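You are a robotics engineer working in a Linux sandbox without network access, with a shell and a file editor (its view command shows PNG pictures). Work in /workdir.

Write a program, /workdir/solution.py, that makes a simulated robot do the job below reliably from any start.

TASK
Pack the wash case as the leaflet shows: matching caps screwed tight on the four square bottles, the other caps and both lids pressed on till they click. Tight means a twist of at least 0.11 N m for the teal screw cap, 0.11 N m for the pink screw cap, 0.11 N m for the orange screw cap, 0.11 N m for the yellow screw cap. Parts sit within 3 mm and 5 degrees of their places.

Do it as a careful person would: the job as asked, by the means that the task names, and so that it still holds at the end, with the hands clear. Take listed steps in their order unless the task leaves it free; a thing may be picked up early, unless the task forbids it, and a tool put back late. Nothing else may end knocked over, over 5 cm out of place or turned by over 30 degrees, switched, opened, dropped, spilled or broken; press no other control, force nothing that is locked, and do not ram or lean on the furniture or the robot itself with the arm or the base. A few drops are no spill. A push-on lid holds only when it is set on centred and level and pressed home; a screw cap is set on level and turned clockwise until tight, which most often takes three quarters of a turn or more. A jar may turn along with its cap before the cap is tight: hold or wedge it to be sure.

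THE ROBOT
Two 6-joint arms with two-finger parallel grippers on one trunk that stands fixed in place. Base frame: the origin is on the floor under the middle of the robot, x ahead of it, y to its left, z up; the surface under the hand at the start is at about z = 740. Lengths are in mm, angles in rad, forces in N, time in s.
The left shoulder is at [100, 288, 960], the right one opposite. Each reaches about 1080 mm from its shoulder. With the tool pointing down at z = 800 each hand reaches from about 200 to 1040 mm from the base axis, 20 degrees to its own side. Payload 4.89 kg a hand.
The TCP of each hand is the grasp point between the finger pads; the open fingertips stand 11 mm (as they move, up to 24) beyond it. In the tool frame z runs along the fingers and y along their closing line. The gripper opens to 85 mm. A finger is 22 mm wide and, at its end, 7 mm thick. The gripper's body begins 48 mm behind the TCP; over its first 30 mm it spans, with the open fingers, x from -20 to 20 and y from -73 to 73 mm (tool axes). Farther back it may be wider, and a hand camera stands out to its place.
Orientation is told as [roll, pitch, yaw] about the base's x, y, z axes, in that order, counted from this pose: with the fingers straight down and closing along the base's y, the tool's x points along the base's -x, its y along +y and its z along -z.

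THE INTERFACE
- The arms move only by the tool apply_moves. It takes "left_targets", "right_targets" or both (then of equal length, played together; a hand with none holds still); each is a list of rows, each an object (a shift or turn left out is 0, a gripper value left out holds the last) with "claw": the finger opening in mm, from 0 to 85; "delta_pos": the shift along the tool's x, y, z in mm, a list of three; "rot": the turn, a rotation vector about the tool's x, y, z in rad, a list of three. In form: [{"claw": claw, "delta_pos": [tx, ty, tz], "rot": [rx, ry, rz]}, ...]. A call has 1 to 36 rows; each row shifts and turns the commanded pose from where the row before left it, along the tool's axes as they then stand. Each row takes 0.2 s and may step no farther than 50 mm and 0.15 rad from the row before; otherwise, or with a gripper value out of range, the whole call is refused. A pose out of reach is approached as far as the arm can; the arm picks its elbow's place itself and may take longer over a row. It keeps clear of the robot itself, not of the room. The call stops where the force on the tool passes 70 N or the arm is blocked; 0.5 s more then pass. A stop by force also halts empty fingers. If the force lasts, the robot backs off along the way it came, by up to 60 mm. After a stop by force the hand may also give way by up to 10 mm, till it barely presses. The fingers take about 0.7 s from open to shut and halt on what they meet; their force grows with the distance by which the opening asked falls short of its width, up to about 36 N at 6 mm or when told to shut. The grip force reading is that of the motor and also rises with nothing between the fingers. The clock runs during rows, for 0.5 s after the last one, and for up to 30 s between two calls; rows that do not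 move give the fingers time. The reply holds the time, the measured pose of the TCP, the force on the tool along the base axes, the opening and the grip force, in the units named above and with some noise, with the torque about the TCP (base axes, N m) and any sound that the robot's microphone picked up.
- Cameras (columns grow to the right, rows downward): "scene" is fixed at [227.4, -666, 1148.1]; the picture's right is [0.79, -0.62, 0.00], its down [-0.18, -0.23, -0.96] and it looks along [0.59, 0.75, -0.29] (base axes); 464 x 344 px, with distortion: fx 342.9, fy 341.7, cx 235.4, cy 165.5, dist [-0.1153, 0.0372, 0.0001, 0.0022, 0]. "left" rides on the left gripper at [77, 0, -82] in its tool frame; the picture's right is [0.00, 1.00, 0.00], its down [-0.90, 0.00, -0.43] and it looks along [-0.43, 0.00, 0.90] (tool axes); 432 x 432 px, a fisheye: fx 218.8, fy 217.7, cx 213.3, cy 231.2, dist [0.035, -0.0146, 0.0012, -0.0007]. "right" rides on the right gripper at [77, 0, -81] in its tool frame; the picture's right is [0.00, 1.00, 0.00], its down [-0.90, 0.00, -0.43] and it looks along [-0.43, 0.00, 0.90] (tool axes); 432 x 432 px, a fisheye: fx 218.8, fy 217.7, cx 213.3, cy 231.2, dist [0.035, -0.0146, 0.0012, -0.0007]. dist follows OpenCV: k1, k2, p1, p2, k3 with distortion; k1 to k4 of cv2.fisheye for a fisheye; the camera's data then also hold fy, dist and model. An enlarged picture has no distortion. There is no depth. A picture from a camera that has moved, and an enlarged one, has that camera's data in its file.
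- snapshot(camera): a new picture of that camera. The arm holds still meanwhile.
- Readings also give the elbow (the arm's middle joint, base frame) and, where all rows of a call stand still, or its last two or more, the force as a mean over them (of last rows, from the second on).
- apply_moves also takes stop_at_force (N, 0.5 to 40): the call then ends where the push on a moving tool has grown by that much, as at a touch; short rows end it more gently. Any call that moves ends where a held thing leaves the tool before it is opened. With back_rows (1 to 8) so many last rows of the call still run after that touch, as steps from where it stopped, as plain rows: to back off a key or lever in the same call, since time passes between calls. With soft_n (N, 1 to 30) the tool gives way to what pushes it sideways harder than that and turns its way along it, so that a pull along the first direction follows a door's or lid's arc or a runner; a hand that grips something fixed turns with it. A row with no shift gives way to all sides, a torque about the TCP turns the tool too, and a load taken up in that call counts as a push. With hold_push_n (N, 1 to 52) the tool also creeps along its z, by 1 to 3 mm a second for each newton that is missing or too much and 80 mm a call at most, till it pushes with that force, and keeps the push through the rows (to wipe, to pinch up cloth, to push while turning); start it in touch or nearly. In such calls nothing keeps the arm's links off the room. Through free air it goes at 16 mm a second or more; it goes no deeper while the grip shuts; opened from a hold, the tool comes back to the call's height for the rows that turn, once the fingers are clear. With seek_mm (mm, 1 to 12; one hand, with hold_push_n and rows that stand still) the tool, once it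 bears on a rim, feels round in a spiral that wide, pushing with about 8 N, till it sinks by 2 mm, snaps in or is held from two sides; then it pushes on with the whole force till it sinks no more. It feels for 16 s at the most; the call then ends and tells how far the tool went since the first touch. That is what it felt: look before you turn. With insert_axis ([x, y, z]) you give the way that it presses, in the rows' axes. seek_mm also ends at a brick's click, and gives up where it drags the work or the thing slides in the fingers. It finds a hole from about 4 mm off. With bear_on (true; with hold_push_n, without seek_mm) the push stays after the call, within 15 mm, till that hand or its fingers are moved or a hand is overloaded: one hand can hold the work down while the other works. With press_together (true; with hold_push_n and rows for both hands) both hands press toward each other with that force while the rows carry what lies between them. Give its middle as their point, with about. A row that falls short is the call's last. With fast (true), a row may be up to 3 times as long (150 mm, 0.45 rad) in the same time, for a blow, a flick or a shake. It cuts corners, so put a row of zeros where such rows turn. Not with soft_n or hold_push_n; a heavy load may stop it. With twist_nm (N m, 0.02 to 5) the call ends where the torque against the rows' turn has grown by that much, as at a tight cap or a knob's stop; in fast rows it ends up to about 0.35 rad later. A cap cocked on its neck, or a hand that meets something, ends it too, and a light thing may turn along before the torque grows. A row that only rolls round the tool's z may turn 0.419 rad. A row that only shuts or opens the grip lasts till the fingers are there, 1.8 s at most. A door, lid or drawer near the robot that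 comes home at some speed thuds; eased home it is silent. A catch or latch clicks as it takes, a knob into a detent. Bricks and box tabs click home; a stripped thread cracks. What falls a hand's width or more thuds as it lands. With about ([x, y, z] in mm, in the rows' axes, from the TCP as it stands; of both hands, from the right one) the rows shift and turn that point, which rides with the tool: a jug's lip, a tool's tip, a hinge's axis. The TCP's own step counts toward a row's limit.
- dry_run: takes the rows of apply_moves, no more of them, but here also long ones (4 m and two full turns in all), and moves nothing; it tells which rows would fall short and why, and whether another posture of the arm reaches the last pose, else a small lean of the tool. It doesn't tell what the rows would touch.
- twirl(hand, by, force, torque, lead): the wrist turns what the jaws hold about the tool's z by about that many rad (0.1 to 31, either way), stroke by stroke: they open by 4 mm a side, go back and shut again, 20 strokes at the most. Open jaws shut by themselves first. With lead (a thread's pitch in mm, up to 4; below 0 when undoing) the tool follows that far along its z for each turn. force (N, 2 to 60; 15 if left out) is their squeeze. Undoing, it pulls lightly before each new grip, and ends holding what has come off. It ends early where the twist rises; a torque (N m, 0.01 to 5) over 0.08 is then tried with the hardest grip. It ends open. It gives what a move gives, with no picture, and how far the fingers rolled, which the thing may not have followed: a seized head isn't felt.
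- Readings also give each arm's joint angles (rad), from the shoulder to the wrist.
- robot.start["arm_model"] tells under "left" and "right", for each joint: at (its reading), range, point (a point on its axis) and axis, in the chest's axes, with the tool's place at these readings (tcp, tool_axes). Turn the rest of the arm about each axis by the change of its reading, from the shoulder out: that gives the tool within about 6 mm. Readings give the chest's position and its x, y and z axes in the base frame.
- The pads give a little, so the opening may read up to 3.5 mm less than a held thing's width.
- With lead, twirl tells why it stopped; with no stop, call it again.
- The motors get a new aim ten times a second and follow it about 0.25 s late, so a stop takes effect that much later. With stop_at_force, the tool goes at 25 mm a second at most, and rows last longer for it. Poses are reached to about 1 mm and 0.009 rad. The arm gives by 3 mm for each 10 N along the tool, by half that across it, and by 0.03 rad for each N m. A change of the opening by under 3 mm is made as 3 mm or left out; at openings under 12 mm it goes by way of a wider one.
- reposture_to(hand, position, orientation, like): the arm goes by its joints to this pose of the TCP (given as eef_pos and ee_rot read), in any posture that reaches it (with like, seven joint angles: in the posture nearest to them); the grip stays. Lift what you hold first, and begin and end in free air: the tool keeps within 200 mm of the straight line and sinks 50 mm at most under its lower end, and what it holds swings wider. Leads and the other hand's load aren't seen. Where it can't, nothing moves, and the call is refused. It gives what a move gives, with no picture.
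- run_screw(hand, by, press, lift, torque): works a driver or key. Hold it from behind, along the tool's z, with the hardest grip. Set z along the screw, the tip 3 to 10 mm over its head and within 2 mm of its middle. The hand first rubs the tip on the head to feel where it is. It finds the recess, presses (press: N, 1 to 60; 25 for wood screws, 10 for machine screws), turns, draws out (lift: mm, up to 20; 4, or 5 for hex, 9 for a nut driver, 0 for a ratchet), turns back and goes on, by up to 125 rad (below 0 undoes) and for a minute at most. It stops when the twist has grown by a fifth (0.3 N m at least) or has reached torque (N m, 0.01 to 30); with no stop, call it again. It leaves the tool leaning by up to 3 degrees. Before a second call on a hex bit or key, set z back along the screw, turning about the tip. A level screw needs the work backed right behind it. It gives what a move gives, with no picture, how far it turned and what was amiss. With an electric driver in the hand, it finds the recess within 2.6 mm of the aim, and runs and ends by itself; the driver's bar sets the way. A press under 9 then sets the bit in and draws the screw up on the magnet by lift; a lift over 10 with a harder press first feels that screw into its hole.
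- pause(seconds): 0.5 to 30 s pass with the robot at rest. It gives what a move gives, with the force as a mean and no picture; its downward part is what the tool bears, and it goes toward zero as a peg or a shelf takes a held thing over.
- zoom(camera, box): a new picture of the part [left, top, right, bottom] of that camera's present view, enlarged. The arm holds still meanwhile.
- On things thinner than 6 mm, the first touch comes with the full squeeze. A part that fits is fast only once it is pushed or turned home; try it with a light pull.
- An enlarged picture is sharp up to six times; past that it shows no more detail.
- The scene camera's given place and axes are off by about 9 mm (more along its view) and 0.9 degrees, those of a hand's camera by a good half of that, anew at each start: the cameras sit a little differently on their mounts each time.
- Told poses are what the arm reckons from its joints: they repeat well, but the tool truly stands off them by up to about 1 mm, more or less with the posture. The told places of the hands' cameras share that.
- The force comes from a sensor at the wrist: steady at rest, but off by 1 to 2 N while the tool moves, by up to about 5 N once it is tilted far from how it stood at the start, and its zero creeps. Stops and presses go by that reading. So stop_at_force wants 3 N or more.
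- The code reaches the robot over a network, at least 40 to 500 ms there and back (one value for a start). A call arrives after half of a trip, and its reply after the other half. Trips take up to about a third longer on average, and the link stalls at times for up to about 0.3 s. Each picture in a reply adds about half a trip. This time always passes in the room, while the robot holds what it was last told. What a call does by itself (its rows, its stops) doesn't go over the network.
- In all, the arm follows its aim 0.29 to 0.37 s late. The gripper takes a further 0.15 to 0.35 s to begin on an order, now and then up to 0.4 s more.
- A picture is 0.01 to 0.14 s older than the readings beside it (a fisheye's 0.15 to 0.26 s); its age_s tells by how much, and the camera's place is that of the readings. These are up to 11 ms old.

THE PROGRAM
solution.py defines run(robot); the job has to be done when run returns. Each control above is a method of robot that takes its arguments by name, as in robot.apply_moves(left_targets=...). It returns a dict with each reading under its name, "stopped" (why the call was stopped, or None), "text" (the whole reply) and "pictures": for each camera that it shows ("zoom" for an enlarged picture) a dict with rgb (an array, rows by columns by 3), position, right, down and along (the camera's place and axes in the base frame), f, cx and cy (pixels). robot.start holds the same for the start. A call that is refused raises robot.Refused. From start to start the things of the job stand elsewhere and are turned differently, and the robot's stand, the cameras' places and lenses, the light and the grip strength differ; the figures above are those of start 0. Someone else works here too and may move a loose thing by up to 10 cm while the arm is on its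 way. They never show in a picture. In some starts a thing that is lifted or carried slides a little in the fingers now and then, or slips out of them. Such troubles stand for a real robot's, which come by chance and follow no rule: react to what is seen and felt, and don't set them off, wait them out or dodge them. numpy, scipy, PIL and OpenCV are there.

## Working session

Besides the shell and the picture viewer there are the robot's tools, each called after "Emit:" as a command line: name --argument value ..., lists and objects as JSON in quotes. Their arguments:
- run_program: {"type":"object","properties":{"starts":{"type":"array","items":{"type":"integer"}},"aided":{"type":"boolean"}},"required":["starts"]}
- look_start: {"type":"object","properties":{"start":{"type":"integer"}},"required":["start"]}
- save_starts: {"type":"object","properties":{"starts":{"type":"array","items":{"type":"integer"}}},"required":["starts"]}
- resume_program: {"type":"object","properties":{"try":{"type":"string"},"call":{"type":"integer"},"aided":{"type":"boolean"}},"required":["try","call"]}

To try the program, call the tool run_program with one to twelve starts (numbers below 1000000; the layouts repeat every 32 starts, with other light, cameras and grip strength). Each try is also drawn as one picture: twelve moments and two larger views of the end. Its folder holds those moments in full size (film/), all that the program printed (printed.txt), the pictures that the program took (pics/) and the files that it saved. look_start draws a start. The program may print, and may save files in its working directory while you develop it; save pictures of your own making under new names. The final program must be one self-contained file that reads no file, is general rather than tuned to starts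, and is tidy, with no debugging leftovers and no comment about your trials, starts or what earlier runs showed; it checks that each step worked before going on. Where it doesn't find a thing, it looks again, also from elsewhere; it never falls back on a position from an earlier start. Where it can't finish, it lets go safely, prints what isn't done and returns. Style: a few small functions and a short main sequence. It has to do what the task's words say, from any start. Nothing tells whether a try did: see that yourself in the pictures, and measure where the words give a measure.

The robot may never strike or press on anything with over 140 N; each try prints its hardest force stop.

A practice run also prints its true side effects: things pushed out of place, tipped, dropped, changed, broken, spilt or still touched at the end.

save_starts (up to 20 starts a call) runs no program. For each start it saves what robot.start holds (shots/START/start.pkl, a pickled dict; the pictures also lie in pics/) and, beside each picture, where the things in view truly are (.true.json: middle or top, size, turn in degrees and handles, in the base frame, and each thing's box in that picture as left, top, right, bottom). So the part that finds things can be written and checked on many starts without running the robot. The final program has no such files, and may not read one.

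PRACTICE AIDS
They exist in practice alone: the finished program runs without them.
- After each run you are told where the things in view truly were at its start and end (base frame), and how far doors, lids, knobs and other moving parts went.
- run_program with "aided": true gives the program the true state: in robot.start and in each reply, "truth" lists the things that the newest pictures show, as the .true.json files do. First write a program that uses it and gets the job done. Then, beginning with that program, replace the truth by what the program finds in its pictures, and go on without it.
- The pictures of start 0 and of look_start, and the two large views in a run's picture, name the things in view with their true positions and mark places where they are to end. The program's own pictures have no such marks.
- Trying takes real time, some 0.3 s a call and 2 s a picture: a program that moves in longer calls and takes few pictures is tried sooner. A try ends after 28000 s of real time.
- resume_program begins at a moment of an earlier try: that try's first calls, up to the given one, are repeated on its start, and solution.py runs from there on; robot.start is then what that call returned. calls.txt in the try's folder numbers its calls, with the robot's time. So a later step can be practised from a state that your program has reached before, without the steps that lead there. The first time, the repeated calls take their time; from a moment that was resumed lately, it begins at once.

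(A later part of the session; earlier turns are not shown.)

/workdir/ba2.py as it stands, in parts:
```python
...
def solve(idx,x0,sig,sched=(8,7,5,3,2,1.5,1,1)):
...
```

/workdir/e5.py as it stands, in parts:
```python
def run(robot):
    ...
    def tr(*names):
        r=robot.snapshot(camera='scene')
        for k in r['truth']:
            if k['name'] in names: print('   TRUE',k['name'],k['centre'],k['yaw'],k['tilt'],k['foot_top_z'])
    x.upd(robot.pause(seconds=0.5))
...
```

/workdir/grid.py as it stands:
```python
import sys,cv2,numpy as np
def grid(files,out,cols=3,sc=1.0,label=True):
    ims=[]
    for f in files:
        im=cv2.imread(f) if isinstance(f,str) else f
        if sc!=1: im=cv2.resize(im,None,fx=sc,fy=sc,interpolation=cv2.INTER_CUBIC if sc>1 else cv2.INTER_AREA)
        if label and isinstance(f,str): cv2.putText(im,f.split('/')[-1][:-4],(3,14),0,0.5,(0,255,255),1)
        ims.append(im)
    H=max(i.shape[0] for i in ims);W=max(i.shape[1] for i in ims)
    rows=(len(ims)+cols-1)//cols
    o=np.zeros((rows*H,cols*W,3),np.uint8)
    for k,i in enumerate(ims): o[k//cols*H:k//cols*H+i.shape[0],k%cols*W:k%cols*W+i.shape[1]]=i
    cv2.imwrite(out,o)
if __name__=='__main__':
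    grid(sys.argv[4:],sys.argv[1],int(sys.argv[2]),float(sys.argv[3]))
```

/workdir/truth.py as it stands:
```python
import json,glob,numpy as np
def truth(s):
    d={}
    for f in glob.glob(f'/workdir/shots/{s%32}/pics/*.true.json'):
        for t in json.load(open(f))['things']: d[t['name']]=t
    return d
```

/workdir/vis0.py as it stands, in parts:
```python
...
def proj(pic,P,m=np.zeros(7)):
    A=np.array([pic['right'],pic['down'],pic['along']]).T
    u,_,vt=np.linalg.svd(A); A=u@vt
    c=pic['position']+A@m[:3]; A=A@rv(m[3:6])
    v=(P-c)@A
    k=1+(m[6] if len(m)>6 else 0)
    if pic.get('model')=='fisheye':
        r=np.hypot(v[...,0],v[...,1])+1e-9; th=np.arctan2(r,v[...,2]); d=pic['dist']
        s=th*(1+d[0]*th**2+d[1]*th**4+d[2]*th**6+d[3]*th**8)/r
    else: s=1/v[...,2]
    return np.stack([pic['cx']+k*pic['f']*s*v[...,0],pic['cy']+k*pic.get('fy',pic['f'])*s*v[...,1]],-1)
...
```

View /workdir/v/a.png

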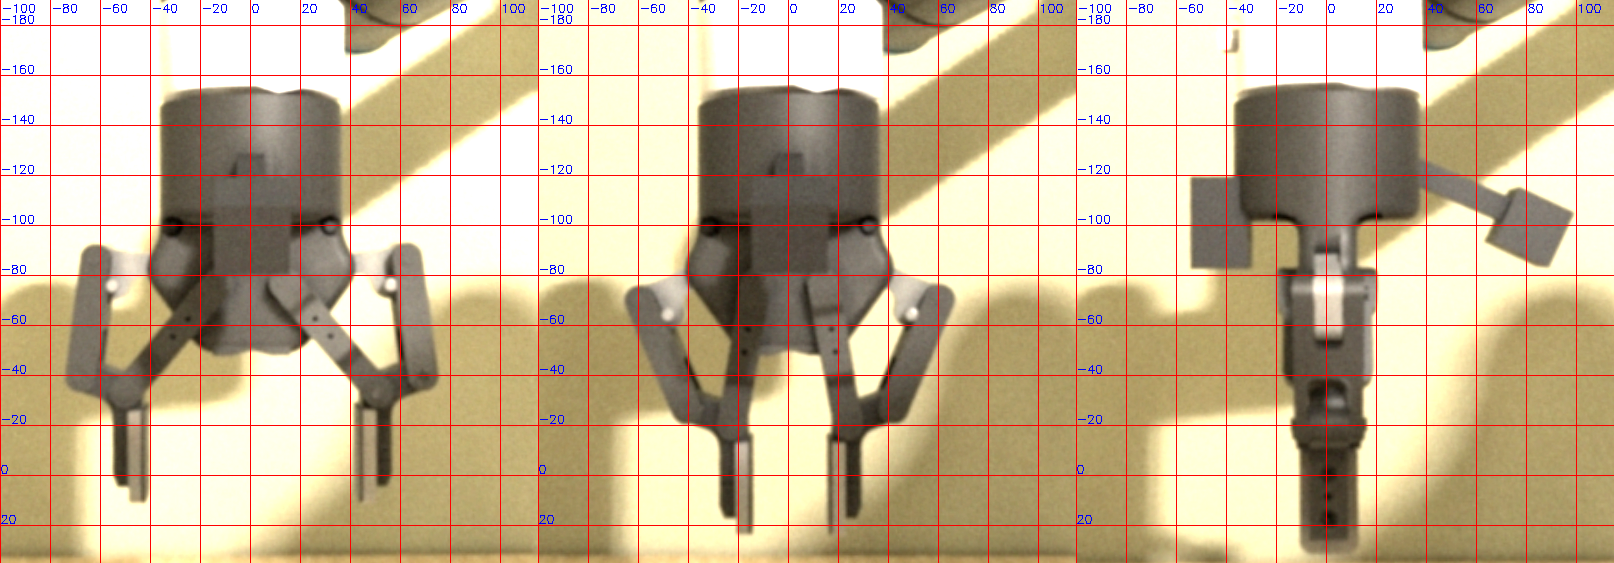

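```bash
mkdir -p /workdir/src && cd /workdir
cat > src/a_shapes.py <<'E'
"""Packs the wash case in the order of its leaflet.

The hand cameras are calibrated on the case, every thing is found by its colour and shape, and each part
is then picked, checked in the fingers and set home under force guard. Lengths are in mm, angles in rad.
"""
from functools import lru_cache
from itertools import product

import cv2
import numpy as np
from numpy.linalg import inv, norm
from scipy.spatial import ConvexHull
from scipy.spatial.transform import Rotation

TABLE = 740.0
FLOOR, FOAM = 6.0, 28.0  # heights of the pockets' floor and of the foam's top over the table
PI = np.pi


class Trouble(Exception):
    """A step did not work."""


# ---------------------------------------------------------------- geometry

def pose(at=(0, 0, 0), yaw=0.0, pitch=0.0, roll=0.0):
    matrix = np.eye(4)
    matrix[:3, :3] = Rotation.from_euler('xyz', [roll, pitch, yaw]).as_matrix()
    matrix[:3, 3] = at
    return matrix


def nudge(step):
    """The pose of a shift and a rotation vector."""
    matrix = pose(step[:3])
    matrix[:3, :3] = Rotation.from_rotvec(step[3:]).as_matrix()
    return matrix


def raised(matrix, by):
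    return pose((0, 0, by)) @ matrix


def moved(matrix, points):
    return np.asarray(points, float) @ matrix[:3, :3].T + matrix[:3, 3]


def unit(vectors):
    return vectors / norm(vectors, axis=-1, keepdims=True)


def wrapped(angle):
    return (angle + PI) % (2 * PI) - PI


def lattice(low, high, spacing):
    """Points that fill a box, no farther apart than spacing."""
    axes = [np.linspace(a, b, int(np.ceil(abs(b - a) / spacing)) + 1) for a, b in zip(low, high)]
    return np.array(list(product(*axes)))


def along(ring, spacing):
    """Evenly spaced points on a closed polygon, and its direction at each."""
    sides = np.roll(ring, -1, 0) - ring
    lengths = norm(sides, axis=1)
    ends = np.cumsum(lengths)
    way = np.arange(spacing / 2, ends[-1], spacing)
    side = np.searchsorted(ends, way)
    direction = unit(sides[side])
    return ring[side] + direction * (way - ends[side] + lengths[side])[:, None], direction


class Piece:
    """A convex solid of one colour."""

    def __init__(self, colour, corners):
        self.colour, self.corners = colour, np.array(corners, float)
        self.planes = np.unique(ConvexHull(self.corners).equations.round(5), axis=0)

    def distance(self, points):
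        return (points @ self.planes[:, :3].T + self.planes[:, 3]).max(-1)

    def entry(self, eye, points):
        """The share of the way from eye to each point at which the line enters the piece; inf if never."""
        slope = (points - eye) @ self.planes[:, :3].T + 1e-9
        share = -(eye @ self.planes[:, :3].T + self.planes[:, 3]) / slope
        enter = np.where(slope < 0, share, 0).max(-1)
        return np.where(enter < np.where(slope > 0, share, np.inf).min(-1), enter, np.inf)

    def outline(self, eye, spacing):
        """Points of the silhouette seen from eye, and its direction (the piece lies to the left)."""
        sight = self.corners - eye
        ahead = unit(sight.mean(0))
        right = unit(np.cross(ahead, np.eye(3)[np.argmin(abs(ahead))]))
        flat = sight @ np.c_[right, np.cross(right, ahead)] / (sight @ ahead)[:, None]
        return along(self.corners[cv2.convexHull(np.float32(1000 * flat), returnPoints=False).ravel()], spacing)


def circle(z, radius):
    return [(radius * np.cos(a), radius * np.sin(a), z) for a in np.linspace(0, 2 * PI, 36, endpoint=False)]


def oblong(z, x, y, cut=0.01):
    quarter = [(x, y - cut), (x - cut, y), (cut - x, y), (-x, y - cut)]
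    return [(sign * a, sign * b, z) for sign in (1, -1) for a, b in quarter]


def rod(colour, *levels):
    """A round piece from (z, radius) levels."""
    return Piece(colour, [corner for level in levels for corner in circle(*level)])


def block(colour, *levels):
    """A square piece from (z, half length, half width, corner cut) levels."""
    return Piece(colour, [corner for level in levels for corner in oblong(*level)])


def box(colour, low, high):
    return Piece(colour, list(product(*zip(low, high))))


# ---------------------------------------------------------------- the things of the job

class Thing:
    """Convex pieces that stand on z = 0 of their own frame; the first is the one to look for and to grip."""

    def __init__(self, name, pieces, repeats=1):
        self.name, self.pieces, self.colour = name, pieces, pieces[0].colour
        self.repeats = repeats  # how often it looks the same in a full turn; 0 if it is round
        self.corners = np.vstack([piece.corners for piece in pieces])
        self.height = self.corners[:, 2].max()
        self.middle = (self.corners.min(0) + self.corners.max(0)) / 2
        self.radius = norm(self.corners - self.middle, axis=1).max()
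        self.pose = None

    @property
    def centre(self):
        return moved(self.pose, self.middle)

    def distance(self, points):
        local = moved(inv(self.pose), points)
        return np.min([piece.distance(local) for piece in self.pieces], 0)

    def entry(self, eye, points, colour=None):
        back = inv(self.pose)
        eye, points = moved(back, eye), moved(back, points)
        shares = [piece.entry(eye, points) for piece in self.pieces if colour in (None, piece.colour)]
        return np.min(shares + [np.full(len(points), np.inf)], 0)

    def edges(self, eye, spacing):
        """(colour, points, directions) of the outlines seen from eye, all in the thing's own frame."""
        return [(piece.colour, *piece.outline(eye, spacing)) for piece in self.pieces if piece.colour]

    def probes(self, rest):
        """(x, y, z, colour, weight): its colours as seen from above in a pose of rest, and a ring without them."""
        corners, back = moved(rest, self.corners), inv(rest)
        spacing = 4 if self.radius < 100 else 8
        ground = lattice((*corners.min(0)[:2] - 12, 0), (*corners.max(0)[:2] + 12, 0), spacing)
        pieces = [piece for piece in self.pieces if piece.colour]
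        tops = np.array([500 * (1 - piece.entry(moved(back, ground + (0, 0, 500)), moved(back, ground)))
                         for piece in pieces])
        top, inside = tops.max(0), np.isfinite(tops.max(0))
        apart = norm(ground[:, None] - ground[inside], axis=2)
        ring = (apart.min(1) > 6) & (apart.min(1) < 13)
        beside = top[inside][apart.argmin(1)]
        return ([(*ground[i, :2], top[i] - 2, pieces[tops[:, i].argmax()].colour, 1 / inside.sum())
                 for i in np.flatnonzero(inside)]
                + [(*ground[i, :2], beside[i] - 2, self.colour, -1 / ring.sum()) for i in np.flatnonzero(ring)])


class Part(Thing):
    """A thing to pack: where it goes in the case, how it is fixed there and how low the fingertips may reach."""

    def __init__(self, name, pieces, repeats, place, fixing, tips, host=None):
        super().__init__(name, pieces, repeats)
        self.place, self.fixing, self.tips, self.host = pose(place), fixing, tips, host
        self.packed = False


POCKETS = {'teal': (-87, 30, 17.5, 17.5), 'pink': (-29, 30, 17.5, 17.5), 'orange': (29, 30, 17.5, 17.5),
           'yellow': (87, 30, 17.5, 17.5), 'spray': (-98, -32, 14.5), 'pot': (-42, -32, 19.5),
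           'brush': (10, -32, 11.5), 'balm': (52, -32, 10), 'soap': (97, -32, 13.5, 21.5)}
BOTTLES = {'teal': 'shampoo', 'pink': 'conditioner', 'orange': 'shower gel', 'yellow': 'lotion'}


class Case(Thing):
    """The case is seen by its foam: the outer edge, the pockets and the colour marks."""

    def __init__(self):
        super().__init__('wash case', [block('white', (0, 128, 66), (FOAM - 0.1, 128, 66))])
        holes = list(POCKETS.values()) + [(POCKETS[colour][0], 6, 14, 3.5) for colour in BOTTLES]
        self.rings = [np.array(oblong(FOAM, 124, 62))] + [
            np.array((circle if len(size) == 1 else oblong)(FOAM, *size))[::-1] + (x, y, 0) for x, y, *size in holes]

    def edges(self, eye, spacing):
        points, directions = zip(*(along(ring, 2 * spacing) for ring in self.rings))
        return [('white', np.vstack(points), np.vstack(directions))]

    def probes(self, rest):
        points = lattice((-136, -72, FOAM), (136, 72, FOAM), 8)
        within = [[cv2.pointPolygonTest(np.float32(ring[:, :2]), tuple(point[:2]), False) > 0 for ring in self.rings]
                  for point in points]
        foam = np.array([inside[0] and not any(inside[1:]) for inside in within])
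        return ([(*point, 'white', 1 / foam.sum() if on else -1 / (~foam).sum()) for point, on in zip(points, foam)]
                + [(POCKETS[colour][0], 6, FOAM, colour, 0.1) for colour in BOTTLES])


def parts_in_order():
    """The parts in the order of the leaflet."""
    def standing(name, pocket, repeats, tips, *pieces):
        return Part(name, pieces, repeats, (*POCKETS[pocket][:2], FLOOR), 'pocket', tips)

    def cap(name, host, seat, fixing, tips, piece):
        return Part(name, [piece], 0, host.place[:3, 3] + (0, 0, seat), fixing, tips, host)

    bottles = [standing(f'{name} bottle', colour, 4, 32,
                        block(colour, (0, 17, 17, 1.5), (56, 17, 17, 1.5), (60, 14, 14, 1.5)),
                        rod(colour, (60, 8), (72, 8)), rod('white', (72, 6.2), (72.2, 6.2)))
               for colour, name in BOTTLES.items()]
    screw_caps = [cap(f'{bottle.colour} screw cap', bottle, 60, 'screw', 3, rod(bottle.colour, (0, 13), (18, 13)))
                  for bottle in bottles]
    brush = standing('toothbrush', 'brush', 0, 26, rod('green', (0, 11), (46, 11)), rod('green', (46, 8), (53, 8)),
                     rod(None, (53, 5), (90, 5)))
    pot = standing('cream pot', 'pot', 0, 24, rod('white', (0, 19), (36, 19)), rod('white', (36, 16.5), (44, 16.5)))
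    spray = standing('spray bottle', 'spray', 0, 30, rod('purple', (0, 14), (53, 14)),
                     rod('white', (53, 10.5), (63, 10.5)), rod('white', (63, 6), (75, 6)))
    soap = standing('soap case', 'soap', 2, 32, block('blue', (0, 13, 21, 1.5), (55, 13, 21, 1.5), (58, 11, 19, 1.5)))
    balm = standing('lip balm', 'balm', 0, 35, rod('red', (10, 9.5), (62, 9.5)), rod(None, (0, 9.5), (10, 9.5)))
    push_caps = [cap('green tube cap', brush, 46, 'snap', 14, rod('green', (0, 11), (48, 11))),
                 cap('white pot lid', pot, 36, 'snap', 3, rod('white', (0, 20), (15, 20))),
                 cap('purple spray cap', spray, 54, 'snap', 5, rod('purple', (0, 14), (26, 14)))]
    lid = Part('clear lid', [block('navy', (88, 7, 40), (112, 7, 40)), block(None, (0, 66, 128), (88, 66, 128))],
               2, (0, 0, 20), 'snap', 91)
    lid.place = lid.place @ pose(yaw=PI / 2)
    return bottles + screw_caps + [brush, pot, spray, soap, balm] + push_caps + [lid]


def leaflet():
    """It leans back at 60 degrees from its foot line; only its lower half is looked for."""
    def sheet(colour, length):
        return Piece(colour, [(0.5 * up + thick, y, 0.866 * up)
                              for up in (0, length) for y in (-210, 210) for thick in (0, 3)])
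    return Thing('leaflet', [sheet('white', 150), sheet(None, 297)])


def fingertip(opening):
    """How far the fingertips stand beyond the TCP."""
    return np.sqrt(57.15 ** 2 - (opening / 2 - 4.9) ** 2) - 32.3


def gripper_boxes(opening):
    """The pads, fingers, knuckles, links and palm as (low, high) corners in the tool's frame."""
    half, tip = opening / 2, fingertip(opening)
    finger = [((-11, half, tip - 38), (11, half + 7, tip)),
              ((-8, half + 7, tip - 38), (8, half + 13, tip - 6)),
              ((-14, half + 2, tip - 46), (14, half + 16, tip - 38)),
              ((-14, half + 2, tip - 58), (14, half + 32, tip - 44)),
              ((-20, 10, -85), (20, max(half + 30, 66), tip - 58))]
    both = [(np.multiply(low, (1, side, 1)), np.multiply(high, (1, side, 1)))
            for low, high in finger for side in (1, -1)]
    return both + [((-20, -24, -85), (20, 24, -48))]


@lru_cache(None)
def gripper_pieces(opening):
    return [box(None, low, high) for low, high in gripper_boxes(opening)]
E
cat > src/b_vision.py <<'E'


# ---------------------------------------------------------------- seeing

# log(red / green) and log(blue / green) of each colour, less those of the table's wood
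HUES = {'wood': (0, 0), 'white': (-0.1, 0.22), 'teal': (-1.05, 0.2), 'pink': (0.5, 0.48), 'orange': (0.44, -0.72),
        'yellow': (0.03, -0.9), 'purple': (0.2, 0.88), 'green': (-0.6, -0.42), 'red': (0.8, 0.0),
        'blue': (-0.43, 0.42), 'navy': (-0.45, 0.95)}
CHANNEL = {colour: index for index, colour in enumerate(HUES)}


def hue(rgb):
    logs = np.log(rgb + 2)
    return np.stack([logs[..., 0] - logs[..., 1], logs[..., 2] - logs[..., 1], logs[..., 1]], -1)


class Camera:
    """What is learnt about a hand's camera: its mounting error, and how the table's wood looks to it."""

    def __init__(self):
        self.mount, self.wood = np.eye(4), np.zeros(3)

    def likeness(self, rgb):
        """How much each pixel is of each colour of HUES, from 0 to 1."""
        seen = np.float32(hue(rgb) - self.wood)
        hues = np.float32(list(HUES.values()))
        fit = (seen[..., :2] @ hues.T - (hues ** 2).sum(1) / 2) / 0.01
        odds = np.exp(fit - fit.max(-1, keepdims=True))
        shares = odds / odds.sum(-1, keepdims=True)
        shares[..., CHANNEL['white']] *= np.clip((seen[..., 2] + 1.3) / 0.5, 0, 1)
        return shares


class View:
    """A picture, with the camera that took it and the gripper as it stood."""

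    def __init__(self, picture, camera, tool, opening):
        self.picture, self.camera = picture, camera
        self.rgb = np.float32(picture['rgb'])
        self.told = pose(picture['position'])
        self.told[:3, :3] = Rotation.from_matrix(np.c_[picture['right'], picture['down'], picture['along']]).as_matrix()
        self.opening = round(opening)
        self.gripper = Thing('gripper', gripper_pieces(self.opening))
        self.gripper.pose = tool

    @property
    def pose(self):
        return self.told @ self.camera.mount

    @property
    def eye(self):
        return self.pose[:3, 3]

    def project(self, points):
        return pixels(self.picture, moved(inv(self.pose), points))

    def shows(self, points, margin=3):
        spots, size = self.project(points), len(self.rgb)
        inside = (spots.min(-1) > margin) & (spots.max(-1) < size - 1 - margin)
        if self.picture.get('model') == 'fisheye':
            inside &= norm(spots - (self.picture['cx'], self.picture['cy']), axis=-1) < 0.55 * size
        return inside

    def sample(self, points, image=None):
        """The image (the picture if none is given) at a two-dimensional array of points in space."""
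        spots = np.float32(self.project(points))
        return cv2.remap(self.rgb if image is None else image, spots, None, cv2.INTER_LINEAR)

    def unmasked(self):
        """1 for the pixels of a whole picture that show the room, 0 for the gripper and the lens's rim."""
        size = len(self.rgb)
        mask = np.zeros((size, size), np.uint8)
        cv2.circle(mask, (int(self.picture['cx']), int(self.picture['cy'])), int(0.55 * size), 1, -1)
        for low, high in gripper_boxes(self.opening):
            spots = self.project(moved(self.gripper.pose, lattice(low, high, 8)))
            cv2.fillConvexPoly(mask, cv2.convexHull(np.int32(spots)), 0)
        return np.float32(cv2.erode(mask, np.ones((7, 7), np.uint8)))


def pixels(picture, local):
    """Where points, given in the camera's own axes, lie in a picture."""
    if picture.get('model') == 'fisheye':
        off = np.hypot(local[..., 0], local[..., 1]) + 1e-9
        angle = np.minimum(np.arctan2(off, local[..., 2]), 1.5)
        scale = angle * np.polyval([*picture['dist'][::-1], 1], angle ** 2) / off
    else:
        scale = 1 / np.maximum(local[..., 2], 1)
    focal = picture['f'], picture.get('fy', picture['f'])
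    return local[..., :2] * scale[..., None] * focal + (picture['cx'], picture['cy'])


def learn_wood(views):
    """The middle colour of the table in the given pictures of one camera."""
    ground = lattice((450, -300, TABLE), (880, 520, TABLE), 10)[None]
    seen = [hue(view.sample(ground))[view.sample(ground, view.unmasked()) > 0.99] for view in views]
    views[0].camera.wood = np.median(np.vstack(seen), 0)


class TopView:
    """Maps of the colours at each height over the table, as the mean of several whole pictures."""
    CELL, LAYER = 4, 6

    def __init__(self, views):
        self.views, self.maps = views, {}
        self.xs, self.ys = np.arange(300, 1240, self.CELL), np.arange(-560, 680, self.CELL)
        self.masks = [view.unmasked() for view in views]
        self.images = [view.camera.likeness(cv2.GaussianBlur(view.rgb, (0, 0), 1)) for view in views]

    def ground(self, z):
        return np.stack(np.broadcast_arrays(self.xs[:, None], self.ys, TABLE + z), -1)

    def at(self, z):
        layer = round(z / self.LAYER)
        if layer not in self.maps:
            points, total, weights = self.ground(layer * self.LAYER), 0, 0.02
            for view, mask, image in zip(self.views, self.masks, self.images):
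                weight = np.float32(view.sample(points, mask) * unit(view.eye - points)[..., 2] ** 3)[..., None]
                total, weights = total + weight * view.sample(points, image), weights + weight
            self.maps[layer] = total / weights
        return self.maps[layer]

    def match(self, probes, yaw):
        """How well the probes fit at each cell when they are turned by yaw."""
        kernels, cos, sin = {}, np.cos(yaw), np.sin(yaw)
        half = int(max(np.hypot(x, y) for x, y, *_ in probes) / self.CELL) + 1
        for x, y, z, colour, weight in probes:
            kernel = kernels.setdefault((round(z / self.LAYER), colour), np.zeros((2 * half + 1,) * 2, np.float32))
            kernel[half + round((x * cos - y * sin) / self.CELL), half + round((x * sin + y * cos) / self.CELL)] += weight
        return sum(cv2.filter2D(self.at(layer * self.LAYER)[..., CHANNEL[colour]], -1, kernel)
                   for (layer, colour), kernel in kernels.items())

    def best(self, thing, rest, yaws, allowed):
        """The score and the pose of the thing's best fit in a pose of rest, among the allowed cells."""
        probes = thing.probes(rest)
        scores = np.array([np.where(allowed, self.match(probes, yaw), -1) for yaw in yaws])
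        turn, row, column = np.unravel_index(scores.argmax(), scores.shape)
        return scores.max(), pose((self.xs[row], self.ys[column], TABLE), yaws[turn]) @ rest


def visible_edges(view, thing, others):
    """The thing's outlines that the view should show, as (colour, points, directions) in the base frame."""
    eye = view.eye
    spacing = max(1.5, 3 * norm(thing.centre - eye) / view.picture['f'])
    near = [other for other in others
            if norm(np.cross(other.centre - eye, unit(thing.centre - eye))) < other.radius + 1.5 * thing.radius]
    for colour, points, directions in thing.edges(moved(inv(thing.pose), eye), spacing):
        points, directions = moved(thing.pose, points), directions @ thing.pose[:3, :3].T
        beside = points + unit(np.cross(points - eye, directions))
        seen = view.shows(points)
        if not isinstance(thing, Case):
            seen &= (thing.entry(eye, beside) > 1) & np.isinf(thing.entry(eye, beside, colour))
        for other in near + [view.gripper]:
            seen &= np.minimum(other.entry(eye, beside), other.entry(eye, 2 * points - beside)) > 0.995
            if not isinstance(thing, Case):
                seen &= np.isinf(other.entry(eye, beside, colour))
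        if seen.any():
            yield colour, points[seen], directions[seen]


def nearest_edges(view, colour, points, directions, reach):
    """How far outward of each point the picture shows an edge with that colour inside, and how clearly."""
    outward = unit(np.cross(points - view.eye, directions))
    pixel = norm(points.mean(0) - view.eye) / view.picture['f']
    step = max(reach / 12, pixel / 2)
    offsets = np.arange(-20, 21) * step
    lines = points[:, None] + offsets[:, None] * outward[:, None]
    profile = np.mean([view.sample(lines + side * pixel * directions[:, None]) for side in (-1.5, 0, 1.5)], 0)
    means = sum(profile[:, i:i + 38] for i in range(4)) / 4
    deep, inner, outer, offsets = means[:, :30], means[:, 3:33], means[:, 7:37], offsets[7:37] - step / 2
    contrast = norm((hue(inner) - hue(outer)) * (1, 1, 0.4), axis=-1)
    clarity = np.minimum(contrast, 0.8) ** 0.5 * contrast ** 0.25 * view.camera.likeness(deep)[..., CHANNEL[colour]]
    peak = (clarity * np.exp(-(offsets / max(reach, 2 * pixel)) ** 2 / 2)).argmax(1)
    rows = np.arange(len(points))
    rise = ((inner - outer) * (inner - outer)[rows, peak][:, None]).sum(-1)
    rise *= abs(np.arange(30) - peak[:, None]) <= 4
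    rise = np.maximum(rise - rise.max(1, keepdims=True) / 2, 1e-9)
    return outward, rise @ offsets / rise.sum(1), np.clip(clarity[rows, peak] / 0.15 - 0.5, 0, 1), pixel


def slopes(frame, points, normals):
    """How points move along their normals with a small shift and turn in the axes of frame."""
    points, normals = moved(inv(frame), points), normals @ frame[:3, :3]
    return np.c_[normals, np.cross(points, normals)]


def fit(thing, views, slack, others=(), reach=5.0, axes=np.eye(4), calibrate=False):
    """Moves the thing's pose onto its edges in the views and returns the share of its outline that is seen there.

    slack: how far it may be off, as three shifts and three turns about its centre along the given axes.
    With calibrate, the camera's mounting error is fitted too.
    """
    frame = axes.copy()
    frame[:3, 3] = thing.centre
    start, error, share = inv(frame) @ thing.pose, np.zeros(12), 0.0
    spread = np.r_[slack, np.repeat([3, 0.006], 3) * (1 if calibrate else 1e-6)]
    for reach in np.geomspace(reach, 0.8, 8):
        rows, misses, weights, hits = [], [], [], []
        for view in views:
            for colour, points, directions in visible_edges(view, thing, others):
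                outward, miss, clear, pixel = nearest_edges(view, colour, points, directions, reach)
                rows.append(np.c_[slopes(frame, points, outward), -slopes(view.pose, points, outward)])
                misses.append(miss)
                weights.append(np.c_[clear / (0.2 + 2 * pixel), np.full(len(miss), max(reach / 3, 0.6 * pixel))])
                hits.append(clear * (abs(miss) < 0.4 + pixel))
        if sum(map(len, misses)) < 12:
            return 0.0
        rows, misses, (weight, scale) = np.vstack(rows) * spread, np.concatenate(misses), np.vstack(weights).T
        step = np.zeros(12)
        for _ in range(4):
            trust = weight ** 2 / (1 + ((misses - rows @ step) / scale) ** 2)
            step = np.linalg.solve(rows.T * trust @ rows + np.eye(12), rows.T * trust @ misses - error / spread)
        error, share = error + step * spread, np.concatenate(hits).mean()
        thing.pose = frame @ nudge(error[:6]) @ start
        if calibrate:
            views[0].camera.mount = nudge(error[6:])
    return share
E
cat > lib.py <<'E'
import pickle,glob,time
for _f in sorted(glob.glob('/workdir/src/[a-c]_*.py')): exec(compile(open(_f).read(),_f,'exec'))
from grid import grid
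from truth import truth
np.set_printoptions(suppress=True,precision=3,linewidth=170)
def load(f,cams=None):
    L=pickle.load(open(f,'rb')); cams=cams or dict(left=Camera(),right=Camera()); V=[]
    for e in L:
        if e.get('hand') in cams:
            T=np.eye(4); T[:3,3],T[:3,:3]=e['pose']; v=View(e['pic'],cams[e['hand']],T,e['width']); v.tag=e['tag']; v.hand=e['hand']; V.append(v)
        else: V.append(None)
    return V,cams,L
def draw(view,things,others=(),gain=None,sc=1,txt='',reach=1):
    im=view.rgb[:,:,::-1]; im=np.clip(im*(gain or 130/np.median(im[...,1])),0,255).astype(np.uint8)
    im=cv2.resize(im,None,fx=sc,fy=sc,interpolation=cv2.INTER_CUBIC)
    for t in things:
        for c,p,d in visible_edges(view,t,[o for o in others if o is not t]):
            o,m,cl,px=nearest_edges(view,c,p,d,reach)
            for q,k,mm in zip((view.project(p)+.5)*sc-.5,cl,m): cv2.circle(im,tuple(np.int32(q*16)),8,(0,255,0) if k>.5 and abs(mm)<.4+px else (0,0,255),-1,cv2.LINE_AA,4)
    cv2.putText(im,txt,(3,14),0,0.5,(0,255,255),1)
    return im
def yaw_of(T): return np.degrees(np.arctan2(T[1,0],T[0,0]))
def tpose(t): return pose((*t['centre'][:2],t['foot_top_z'][0]),np.radians(t['yaw']))
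E
cat > t3.py <<'E'
from lib import *
ims=[]
for s in (2,9,10,36,45,61):
    t0=time.time()
    V,cams,L=load(f'runs/010_start{s}/log.pkl'); tr=L[-1]['t']
    learn_wood(V[:6]); learn_wood(V[24:28])
    top=TopView(V[:6]+V[24:28]); case=Case()
    sc,case.pose=top.best(case,np.eye(4),np.arange(72)*PI/36,True)
    t1=time.time()
    print(s,'wood',cams['left'].wood,cams['right'].wood,'score %.2f'%sc,case.pose[:3,3],yaw_of(case.pose),tr['wash case']['centre'],tr['wash case']['yaw'])
    P=case.pose.copy()
    for h,vs in (('left',V[6:9]),('right',V[28:31])):
        case.pose=P.copy()
        q=fit(case,vs,(10,10,.5,.003,.003,.1),reach=10,calibrate=True)
        print('  ',h,'q %.2f'%q,case.pose[:3,3],'%.2f'%yaw_of(case.pose),cams[h].mount[:3,3],Rotation.from_matrix(cams[h].mount[:3,:3]).as_rotvec(),'%.1f %.1f'%(t1-t0,time.time()-t1))
        ims.append(draw(vs[1],[case],txt=f'{s} {h}'))
grid(ims,'v/a.png',4)
E
python3 t3.py
```

```text
2 wood [ 0.14  -0.33   4.651] [ 0.176 -0.387  4.835] score 0.75 [768. -12. 740.] -90.00000000000001 [765.0, -12.0, 754.0] -90.0
   left q 0.99 [764.812 -11.41  739.882] -89.36 [-2.74  -1.923 -5.486] [ 0.004 -0.004 -0.001] 2.1 0.2
   right q 1.00 [764.903 -11.303 739.974] -89.73 [ 4.336  1.475 -0.222] [ 0.005 -0.002 -0.003] 2.1 0.4
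9 wood [ 0.042 -0.274  4.4  ] [ 0.092 -0.257  4.871] score 0.55 [524. -32. 740.] 125.00000000000001 [519.0, -27.0, 754.0] 127.0
   left q 0.98 [518.234 -27.509 740.095] 126.29 [ 0.876 -7.714  0.208] [0.009 0.003 0.001] 2.2 0.2
   right q 0.99 [518.979 -26.573 739.852] 126.32 [ 1.281 -0.019 -5.893] [-0.008  0.002  0.001] 2.2 0.5
10 wood [ 0.124 -0.37   4.932] [ 0.168 -0.352  4.813] score 0.60 [668.  16. 740.] -90.00000000000001 [667.0, 16.0, 754.0] -92.0
   left q 0.97 [667.674  17.098 740.079] -91.78 [-0.876 -1.82   2.327] [0.001 0.    0.   ] 2.1 0.2
   right q 0.98 [667.303  16.727 740.287] -91.73 [ 0.185  2.861 12.831] [-0.003 -0.003 -0.002] 2.1 0.5
36 wood [ 0.099 -0.376  4.546] [ 0.134 -0.347  4.893] score 0.68 [680. -64. 740.] -15.000000000000002 [677.0, -67.0, 754.0] -16.0
   left q 0.99 [676.832 -66.69  740.118] -15.30 [0.246 1.636 5.607] [-0.004  0.008  0.003] 2.1 0.2
   right q 0.97 [678.39  -67.124 740.039] -15.81 [ 0.661 -0.069  1.411] [ 0.008 -0.001 -0.001] 2.1 0.5
45 wood [ 0.117 -0.267  4.821] [ 0.125 -0.248  4.96 ] score 0.50 [720. 104. 740.] -90.00000000000001 [718.0, 104.0, 754.0] -91.0
   left q 0.98 [717.152 103.626 739.829] -90.68 [-0.41   3.325 -5.113] [-0.002  0.002  0.001] 2.1 0.2
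   right q 0.98 [717.904 104.585 740.048] -90.45 [-2.799  6.607  5.173] [-0.004 -0.003 -0.001] 2.1 0.4
61 wood [ 0.14  -0.384  4.444] [ 0.145 -0.33   4.66 ] score 0.71 [548. -40. 740.] 9.999999999999998 [551.0, -40.0, 754.0] 10.0
   left q 0.99 [550.757 -41.02  739.999] 9.81 [ 4.194 -0.332 -0.174] [-0.001  0.005  0.001] 2.0 0.2
   right q 0.99 [550.539 -40.444 740.098] 9.85 [-2.818 -4.582  1.676] [0.009 0.001 0.002] 2.0 0.4
```

View /workdir/v/a.png

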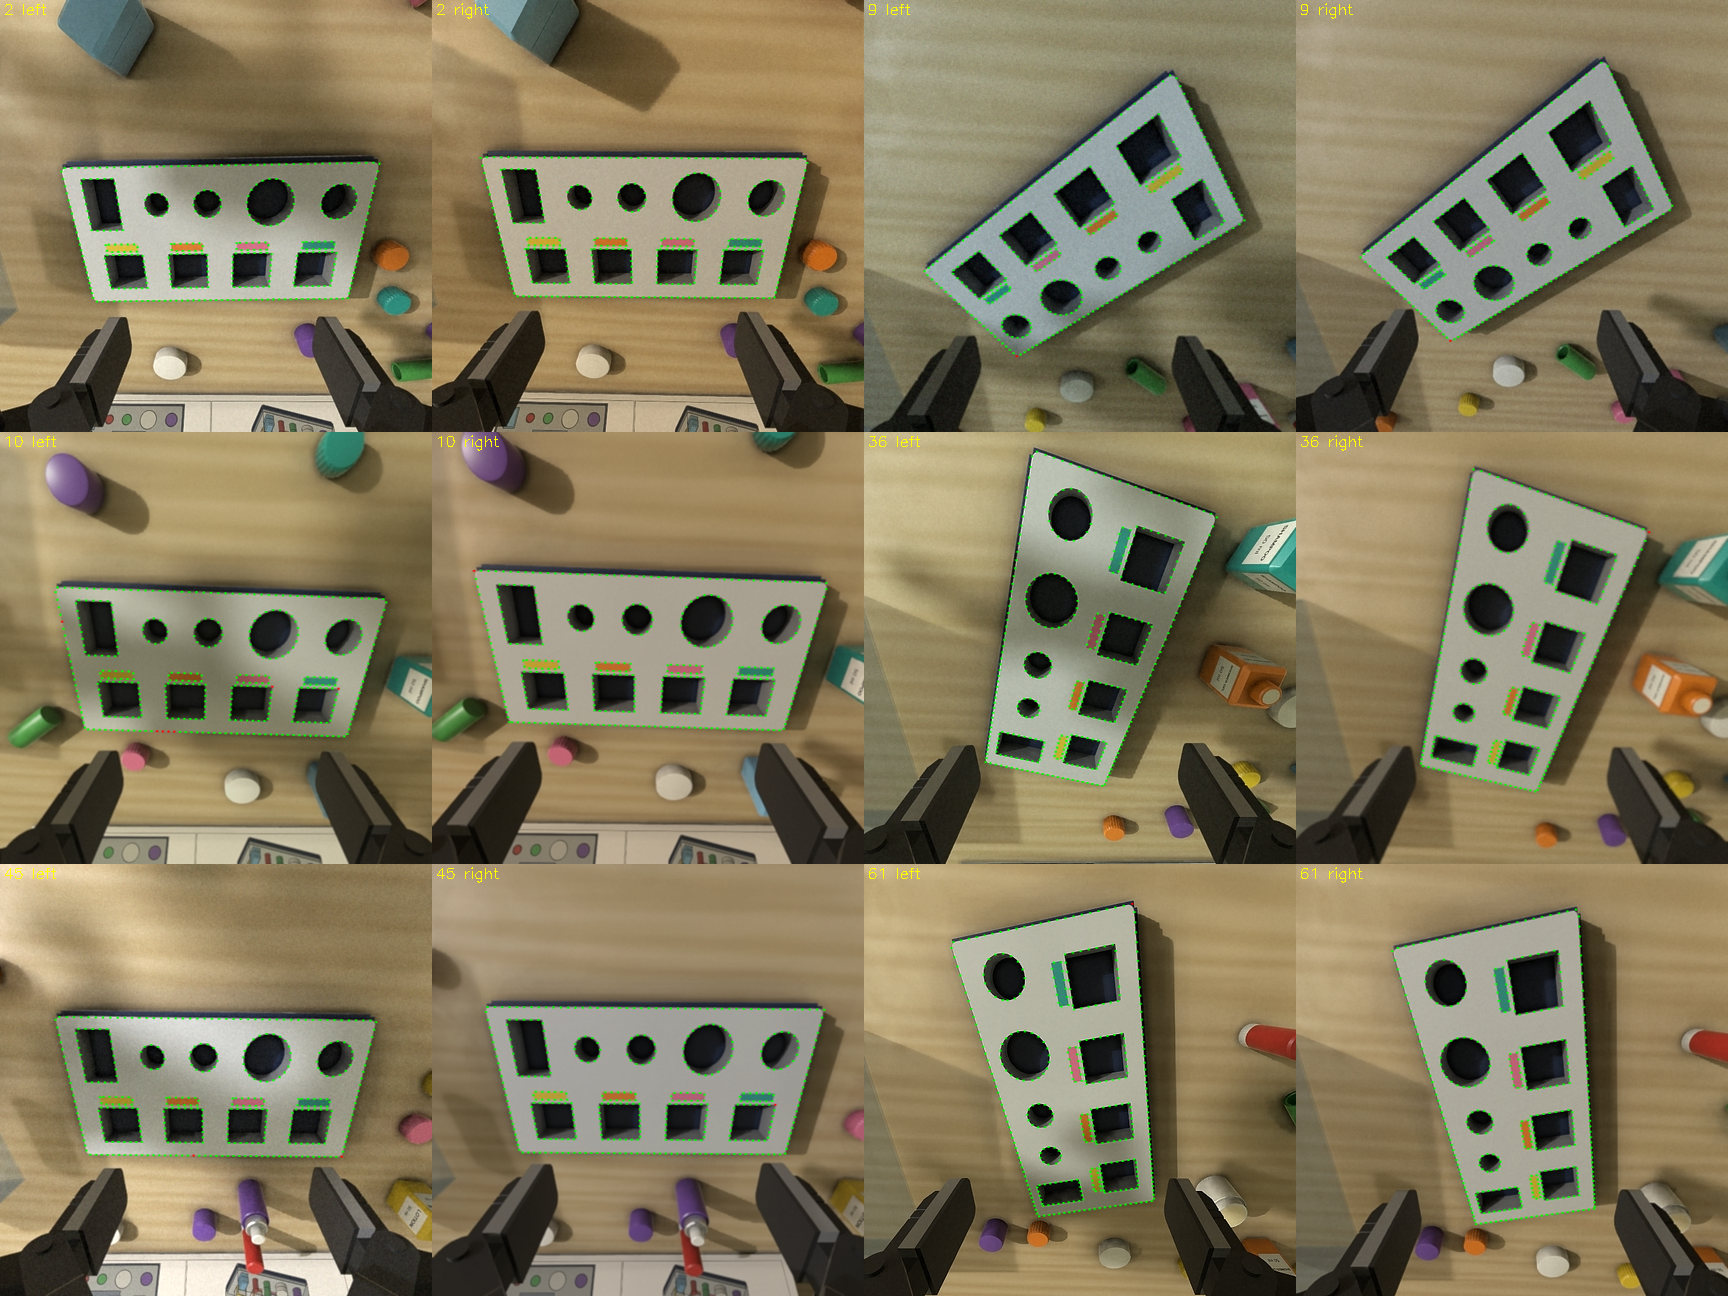

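```bash
cd /workdir && sed -i 's/spread = np.r_\[slack, np.repeat(\[3, 0.006\], 3) \* (1 if calibrate else 1e-6)\]/spread = np.r_[slack, np.multiply(MOUNT_SLACK, 1 if calibrate else 1e-6)]/; s/^CHANNEL = .*/&\nMOUNT_SLACK = (3, 3, 6, 0.006, 0.006, 0.006)/' src/b_vision.py && cat >> lib.py <<'E'
NAMES={'toothbrush':'travel toothbrush'}
def setup(s,run='010'):
    V,cams,L=load(glob.glob(f'/workdir/runs/{run}_start{s}/log.pkl')[0]); tr=L[-1]['t']
    learn_wood(V[:6]); learn_wood(V[24:28]); case=Case()
    for vs in (V[6:9],V[28:31]):
        case.pose=tpose(tr['wash case']); fit(case,vs,(10,10,.5,.003,.003,.1),reach=10,calibrate=True)
    return V,cams,tr,case
E
cat > t4.py <<'E'
from lib import *
ims=[]
for s in (2,9,10,36,45,61):
    V,cams,tr,case=setup(s); t0=time.time()
    S=V[:6]+V[24:28]; top=TopView(S); parts=parts_in_order(); leaf=leaflet(); known=[case]
    G=top.ground(0)
    def free():
        ok=(G[...,1]>-420)
        for k in known:
            ok&=np.min([k.distance(G+(0,0,z)) for z in ((3,40,80,120,160) if k is leaf else (5,))],0)>6
        return ok
    sc,leaf.pose=top.best(leaf,np.eye(4),np.arange(-8,9)*.07,(G[...,0]>800)&(G[...,1]>-250))
    q=fit(leaf,S,(10,10,.1,.001,.001,.1),reach=12); known.append(leaf)
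    print(s,'leaflet %.2f q %.2f'%(sc,q),leaf.pose[:2,3],yaw_of(leaf.pose))
    order=[parts[-1]]+[p for p in parts if p.fixing=='pocket']+[p for p in parts[:-1] if p.fixing!='pocket']
    for p in order:
        rest=np.eye(4); yaws=np.arange(0,2*PI/p.repeats,PI/12) if p.repeats else [0]
        if 'tube' in p.name: rest=pose((-24,0,11),0,PI/2); yaws=np.arange(12)*PI/12
        ok=free(); sc,p.pose=top.best(p,rest,yaws,ok)
        s2,_=top.best(p,rest,yaws,ok&(norm(G[...,:2]-p.centre[:2],axis=-1)>p.radius+15))
        q=fit(p,S,(5,5,.1,.001,.001,.3),known,reach=6); known.append(p); t=tr.get(NAMES.get(p.name,p.name))
        e=(p.pose[:2,3]-t['centre'][:2], round((yaw_of(p.pose)-t['yaw']+45)%90-45,1) if p.repeats else '') if t else (p.centre,yaw_of(p.pose))
        print('   %-20s %.2f 2nd %.2f q %.2f'%(p.name,sc,s2,q),*e)
    print(time.time()-t0)
    ims+=[draw(S[i],known,known,txt=str(s),reach=3) for i in (2,7)]
grid(ims,'v/a.png',4)
E
python3 t4.py
```

```text
2 leaflet 0.46 q 0.82 [993.802 -23.391] -0.5990017968266997
   clear lid            0.02 2nd 0.00 q 0.00 [ 728. -296.  796.] 89.99999970566277
   shampoo bottle       0.59 2nd 0.19 q 0.32 [-1.512  1.863] 1.5
   conditioner bottle   0.64 2nd 0.32 q 0.57 [-0.381  0.596] 1.4
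   shower gel bottle    0.55 2nd 0.18 q 0.56 [-1.346  0.614] -0.0
   lotion bottle        0.58 2nd 0.33 q 0.61 [-2.486  1.421] 0.2
   toothbrush           0.69 2nd 0.48 q 0.96 [0.754 2.12 ] 
   cream pot            0.37 2nd 0.37 q 0.02 [-425.079 -693.936] 
   spray bottle         0.71 2nd 0.71 q 0.00 [ 146. -115.] 
   soap case            0.76 2nd 0.50 q 0.76 [-0.385  1.158] -1.9
   lip balm             0.86 2nd 0.13 q 0.76 [-2.396  0.541] 
   teal screw cap       0.81 2nd 0.16 q 0.91 [-0.172  2.446] 
   pink screw cap       0.89 2nd 0.25 q 0.88 [-0.217  2.062] 
   orange screw cap     0.74 2nd 0.24 q 0.83 [-0.784  0.956] 
   yellow screw cap     0.69 2nd 0.16 q 0.92 [0.589 2.687] 
   green tube cap       0.75 2nd 0.47 q 0.84 [939.165 227.574 751.   ] -79.39944970913359
   white pot lid        0.79 2nd 0.38 q 0.71 [0.141 1.421] 
   purple spray cap     0.80 2nd 0.55 q 0.95 [0.062 1.825] 
16.39534044265747
9 leaflet 0.38 q 0.57 [887.884 -18.385] -0.02345830217791324
   clear lid            0.03 2nd 0.03 q 0.01 [533.367  90.955 796.   ] 142.64564966392248
   shampoo bottle       0.66 2nd 0.20 q 0.49 [-0.604 -2.523] 1.7
   conditioner bottle   0.60 2nd 0.32 q 0.50 [-1.552 -1.547] 5.8
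   shower gel bottle    0.73 2nd 0.18 q 0.70 [-0.819 -0.827] -0.9
   lotion bottle        0.62 2nd 0.29 q 0.59 [-2.55   0.387] 0.3
   toothbrush           0.54 2nd 0.14 q 0.91 [-1.167 -0.549] 
   cream pot            0.55 2nd 0.52 q 0.08 [-575.138  204.907] 
   spray bottle         0.74 2nd 0.71 q 0.05 [ 266.805 -187.057] 
   soap case            0.74 2nd 0.61 q 0.67 [-0.639 -1.217] 4.3
   lip balm             0.87 2nd 0.14 q 0.86 [-1.211 -1.112] 
   teal screw cap       0.88 2nd 0.25 q 0.85 [-1.71  -0.971] 
   pink screw cap       0.85 2nd 0.26 q 0.82 [-0.633 -1.368] 
   orange screw cap     0.75 2nd 0.42 q 0.73 [ 0.054 -0.862] 
   yellow screw cap     0.79 2nd 0.27 q 0.74 [ 0.027 -1.085] 
   green tube cap       0.75 2nd 0.29 q 0.79 [690.196  54.961 750.987] 32.932281569828966
   white pot lid        0.75 2nd 0.36 q 0.49 [ 0.023 -0.757] 
   purple spray cap     0.78 2nd 0.57 q 0.79 [-1.732 -2.068] 
16.024166584014893
10 leaflet 0.41 q 0.62 [889.697 -12.206] -0.2326077993086781
   clear lid            0.02 2nd 0.00 q 0.00 [ 588. -316.  796.] 74.99999999999999
   shampoo bottle       0.65 2nd 0.19 q 0.30 [0.355 0.323] 3.4
   conditioner bottle   0.77 2nd 0.33 q 0.51 [-0.43   1.243] 6.4
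   shower gel bottle    0.63 2nd 0.18 q 0.54 [-0.076  1.48 ] 2.2
   lotion bottle        0.72 2nd 0.31 q 0.80 [-0.963  0.746] -1.3
   toothbrush           0.54 2nd 0.15 q 0.73 [0.389 1.195] 
   cream pot            0.51 2nd 0.49 q 0.07 [-258.961 -125.24 ] 
   spray bottle         0.72 2nd 0.71 q 0.00 [  30.773 -184.201] 
   soap case            0.81 2nd 0.43 q 0.78 [0.853 0.724] 2.8
   lip balm             0.82 2nd 0.10 q 0.80 [-0.756  0.955] 
   teal screw cap       0.70 2nd 0.20 q 0.77 [-0.077  1.907] 
   pink screw cap       0.85 2nd 0.36 q 0.91 [-0.491  0.494] 
   orange screw cap     0.78 2nd 0.29 q 0.87 [ 0.481 -0.299] 
   yellow screw cap     0.79 2nd 0.35 q 0.79 [0.467 0.882] 
   green tube cap       0.73 2nd 0.27 q 0.90 [ 734.272 -168.669  750.995] 129.72214036731222
   white pot lid        0.83 2nd 0.37 q 0.76 [0.832 0.88 ] 
   purple spray cap     0.78 2nd 0.46 q 0.85 [-0.078  0.546] 
14.271937370300293
36 leaflet 0.43 q 0.77 [985.994 -26.663] -0.7567606549795125
   clear lid            0.01 2nd 0.00 q 0.00 [ 752. -316.  796.] 89.99999999999999
   shampoo bottle       0.67 2nd 0.19 q 0.42 [ 0.749 -0.102] 3.0
   conditioner bottle   0.68 2nd 0.32 q 0.48 [-0.195  0.477] 1.4
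   shower gel bottle    0.58 2nd 0.21 q 0.51 [ 1.339 -0.012] 1.2
   lotion bottle        0.57 2nd 0.29 q 0.46 [-0.716  0.12 ] 3.7
   toothbrush           0.61 2nd 0.15 q 0.84 [0.732 1.429] 
   cream pot            0.37 2nd 0.37 q 0.00 [ 212.161 -740.536] 
   spray bottle         0.71 2nd 0.71 q 0.00 [ 145. -130.] 
   soap case            0.74 2nd 0.49 q 0.71 [0.844 0.737] 0.5
   lip balm             0.92 2nd 0.13 q 0.91 [-0.291 -0.076] 
   teal screw cap       0.66 2nd 0.18 q 0.63 [-0.306 -0.161] 
   pink screw cap       0.82 2nd 0.23 q 0.83 [ 1.018 -1.296] 
   orange screw cap     0.77 2nd 0.22 q 0.84 [ 2.208 -0.502] 
   yellow screw cap     0.79 2nd 0.27 q 0.76 [0.373 0.37 ] 
   green tube cap       0.74 2nd 0.31 q 0.84 [885.826 142.251 750.998] -30.91800271968547
   white pot lid        0.66 2nd 0.35 q 0.51 [-0.65  -0.305] 
   purple spray cap     0.80 2nd 0.54 q 0.78 [1.817 0.306] 
14.540072679519653
45 leaflet 0.39 q 0.69 [948.215  64.825] 0.2795548389055992
   clear lid            0.00 2nd 0.00 q 0.00 [ 688. -196.  796.] 89.99999999999999
   shampoo bottle       0.69 2nd 0.20 q 0.60 [-1.104 -0.089] -3.4
   conditioner bottle   0.76 2nd 0.32 q 0.51 [-0.609 -0.654] 2.7
   shower gel bottle    0.59 2nd 0.18 q 0.53 [-0.8    0.982] 0.3
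   lotion bottle        0.59 2nd 0.27 q 0.51 [-1.331 -0.63 ] -1.3
   toothbrush           0.60 2nd 0.32 q 0.84 [-1.3   0.47] 
   cream pot            0.54 2nd 0.44 q 0.25 [ 322.339 -708.671] 
   spray bottle         0.71 2nd 0.71 q 0.11 [ -40.323 -539.881] 
   soap case            0.74 2nd 0.45 q 0.78 [-1.825  0.082] -3.4
   lip balm             0.75 2nd 0.35 q 0.80 [-1.135  0.623] 
   teal screw cap       0.79 2nd 0.18 q 0.93 [-1.146 -1.055] 
   pink screw cap       0.89 2nd 0.33 q 0.88 [-2.449 -0.28 ] 
   orange screw cap     0.80 2nd 0.41 q 0.89 [-0.435 -0.526] 
   yellow screw cap     0.83 2nd 0.79 q 0.80 [-2.027 -0.071] 
   green tube cap       0.81 2nd 0.30 q 0.95 [665.831 372.581 750.994] 81.49616388808646
   white pot lid        0.75 2nd 0.56 q 0.64 [-1.084  1.008] 
   purple spray cap     0.83 2nd 0.58 q 0.88 [-0.945  0.098] 
14.897117614746094
61 leaflet 0.39 q 0.58 [891.411 -16.362] 1.2178918347231986
   clear lid            0.04 2nd 0.02 q 0.00 [ 620. -296.  796.] 89.99999999999999
   shampoo bottle       0.59 2nd 0.21 q 0.34 [-0.814 -1.864] -1.9
   conditioner bottle   0.77 2nd 0.36 q 0.76 [ 0.012 -1.391] -0.3
   shower gel bottle    0.59 2nd 0.18 q 0.46 [-0.909 -1.227] -1.1
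   lotion bottle        0.66 2nd 0.32 q 0.68 [-0.128 -2.368] -1.2
   toothbrush           0.69 2nd 0.16 q 0.86 [ 0.079 -2.508] 
   cream pot            0.53 2nd 0.49 q 0.10 [-367.63   373.834] 
   spray bottle         0.73 2nd 0.72 q 0.00 [ 248.139 -347.74 ] 
   soap case            0.76 2nd 0.43 q 0.85 [-0.638 -1.349] 0.1
   lip balm             0.61 2nd 0.18 q 0.82 [-0.413  0.163] 
   teal screw cap       0.80 2nd 0.14 q 0.89 [ 0.414 -0.998] 
   pink screw cap       0.88 2nd 0.24 q 0.91 [ 0.007 -0.742] 
   orange screw cap     0.59 2nd 0.28 q 0.73 [-0.013 -0.875] 
   yellow screw cap     0.81 2nd 0.26 q 0.89 [-0.182 -1.636] 
   green tube cap       0.77 2nd 0.33 q 0.94 [572.808 181.109 750.995] -132.90390628330255
   white pot lid        0.75 2nd 0.41 q 0.55 [-0.62  -0.849] 
   purple spray cap     0.82 2nd 0.71 q 0.80 [-0.877 -0.691] 
15.96202039718628
```

```bash
cd /workdir && cat > t5.py <<'E'
from lib import *
ims=[]
for s in (2,9,10,36,45,61):
    V,cams,tr,case=setup(s); S=V[:6]+V[24:28]; top=TopView(S)
    for z in (0,30):
        m=top.at(z); im=np.stack([m[...,CHANNEL['white']],m[...,CHANNEL['white']]*.7+m[...,CHANNEL['wood']]*.3,m[...,CHANNEL['wood']]*.5],-1)
        im=cv2.resize(np.uint8(im[::-1,::-1]*255),None,fx=1.4,fy=1.4); cv2.putText(im,f'{s} z{z}',(3,14),0,0.5,(0,255,255),1); ims.append(im)
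    # colour of the handle
    v=S[7]; h=hue(cv2.GaussianBlur(v.rgb,(0,0),1.5))-v.camera.wood; k=(h[...,1]-h[...,0])*v.unmasked(); k[220:]=0
    ys,xs=np.unravel_index(np.argsort(-k.ravel())[:400],k.shape); print(s,np.median(h[ys,xs],0),np.median(xs),np.median(ys))
grid(ims,'v/b.png',4)
E
python3 t5.py
```

```text
2 [-0.299  0.598 -0.774] 305.0 142.0
9 [-0.26   0.543 -0.556] 353.5 125.0
10 [-0.281  0.577 -0.743] 414.0 131.0
36 [-0.283  0.581 -0.64 ] 251.0 114.0
45 [-0.129  0.254 -0.154] 154.0 39.0
61 [-0.336  0.632 -0.707] 391.5 162.0
```

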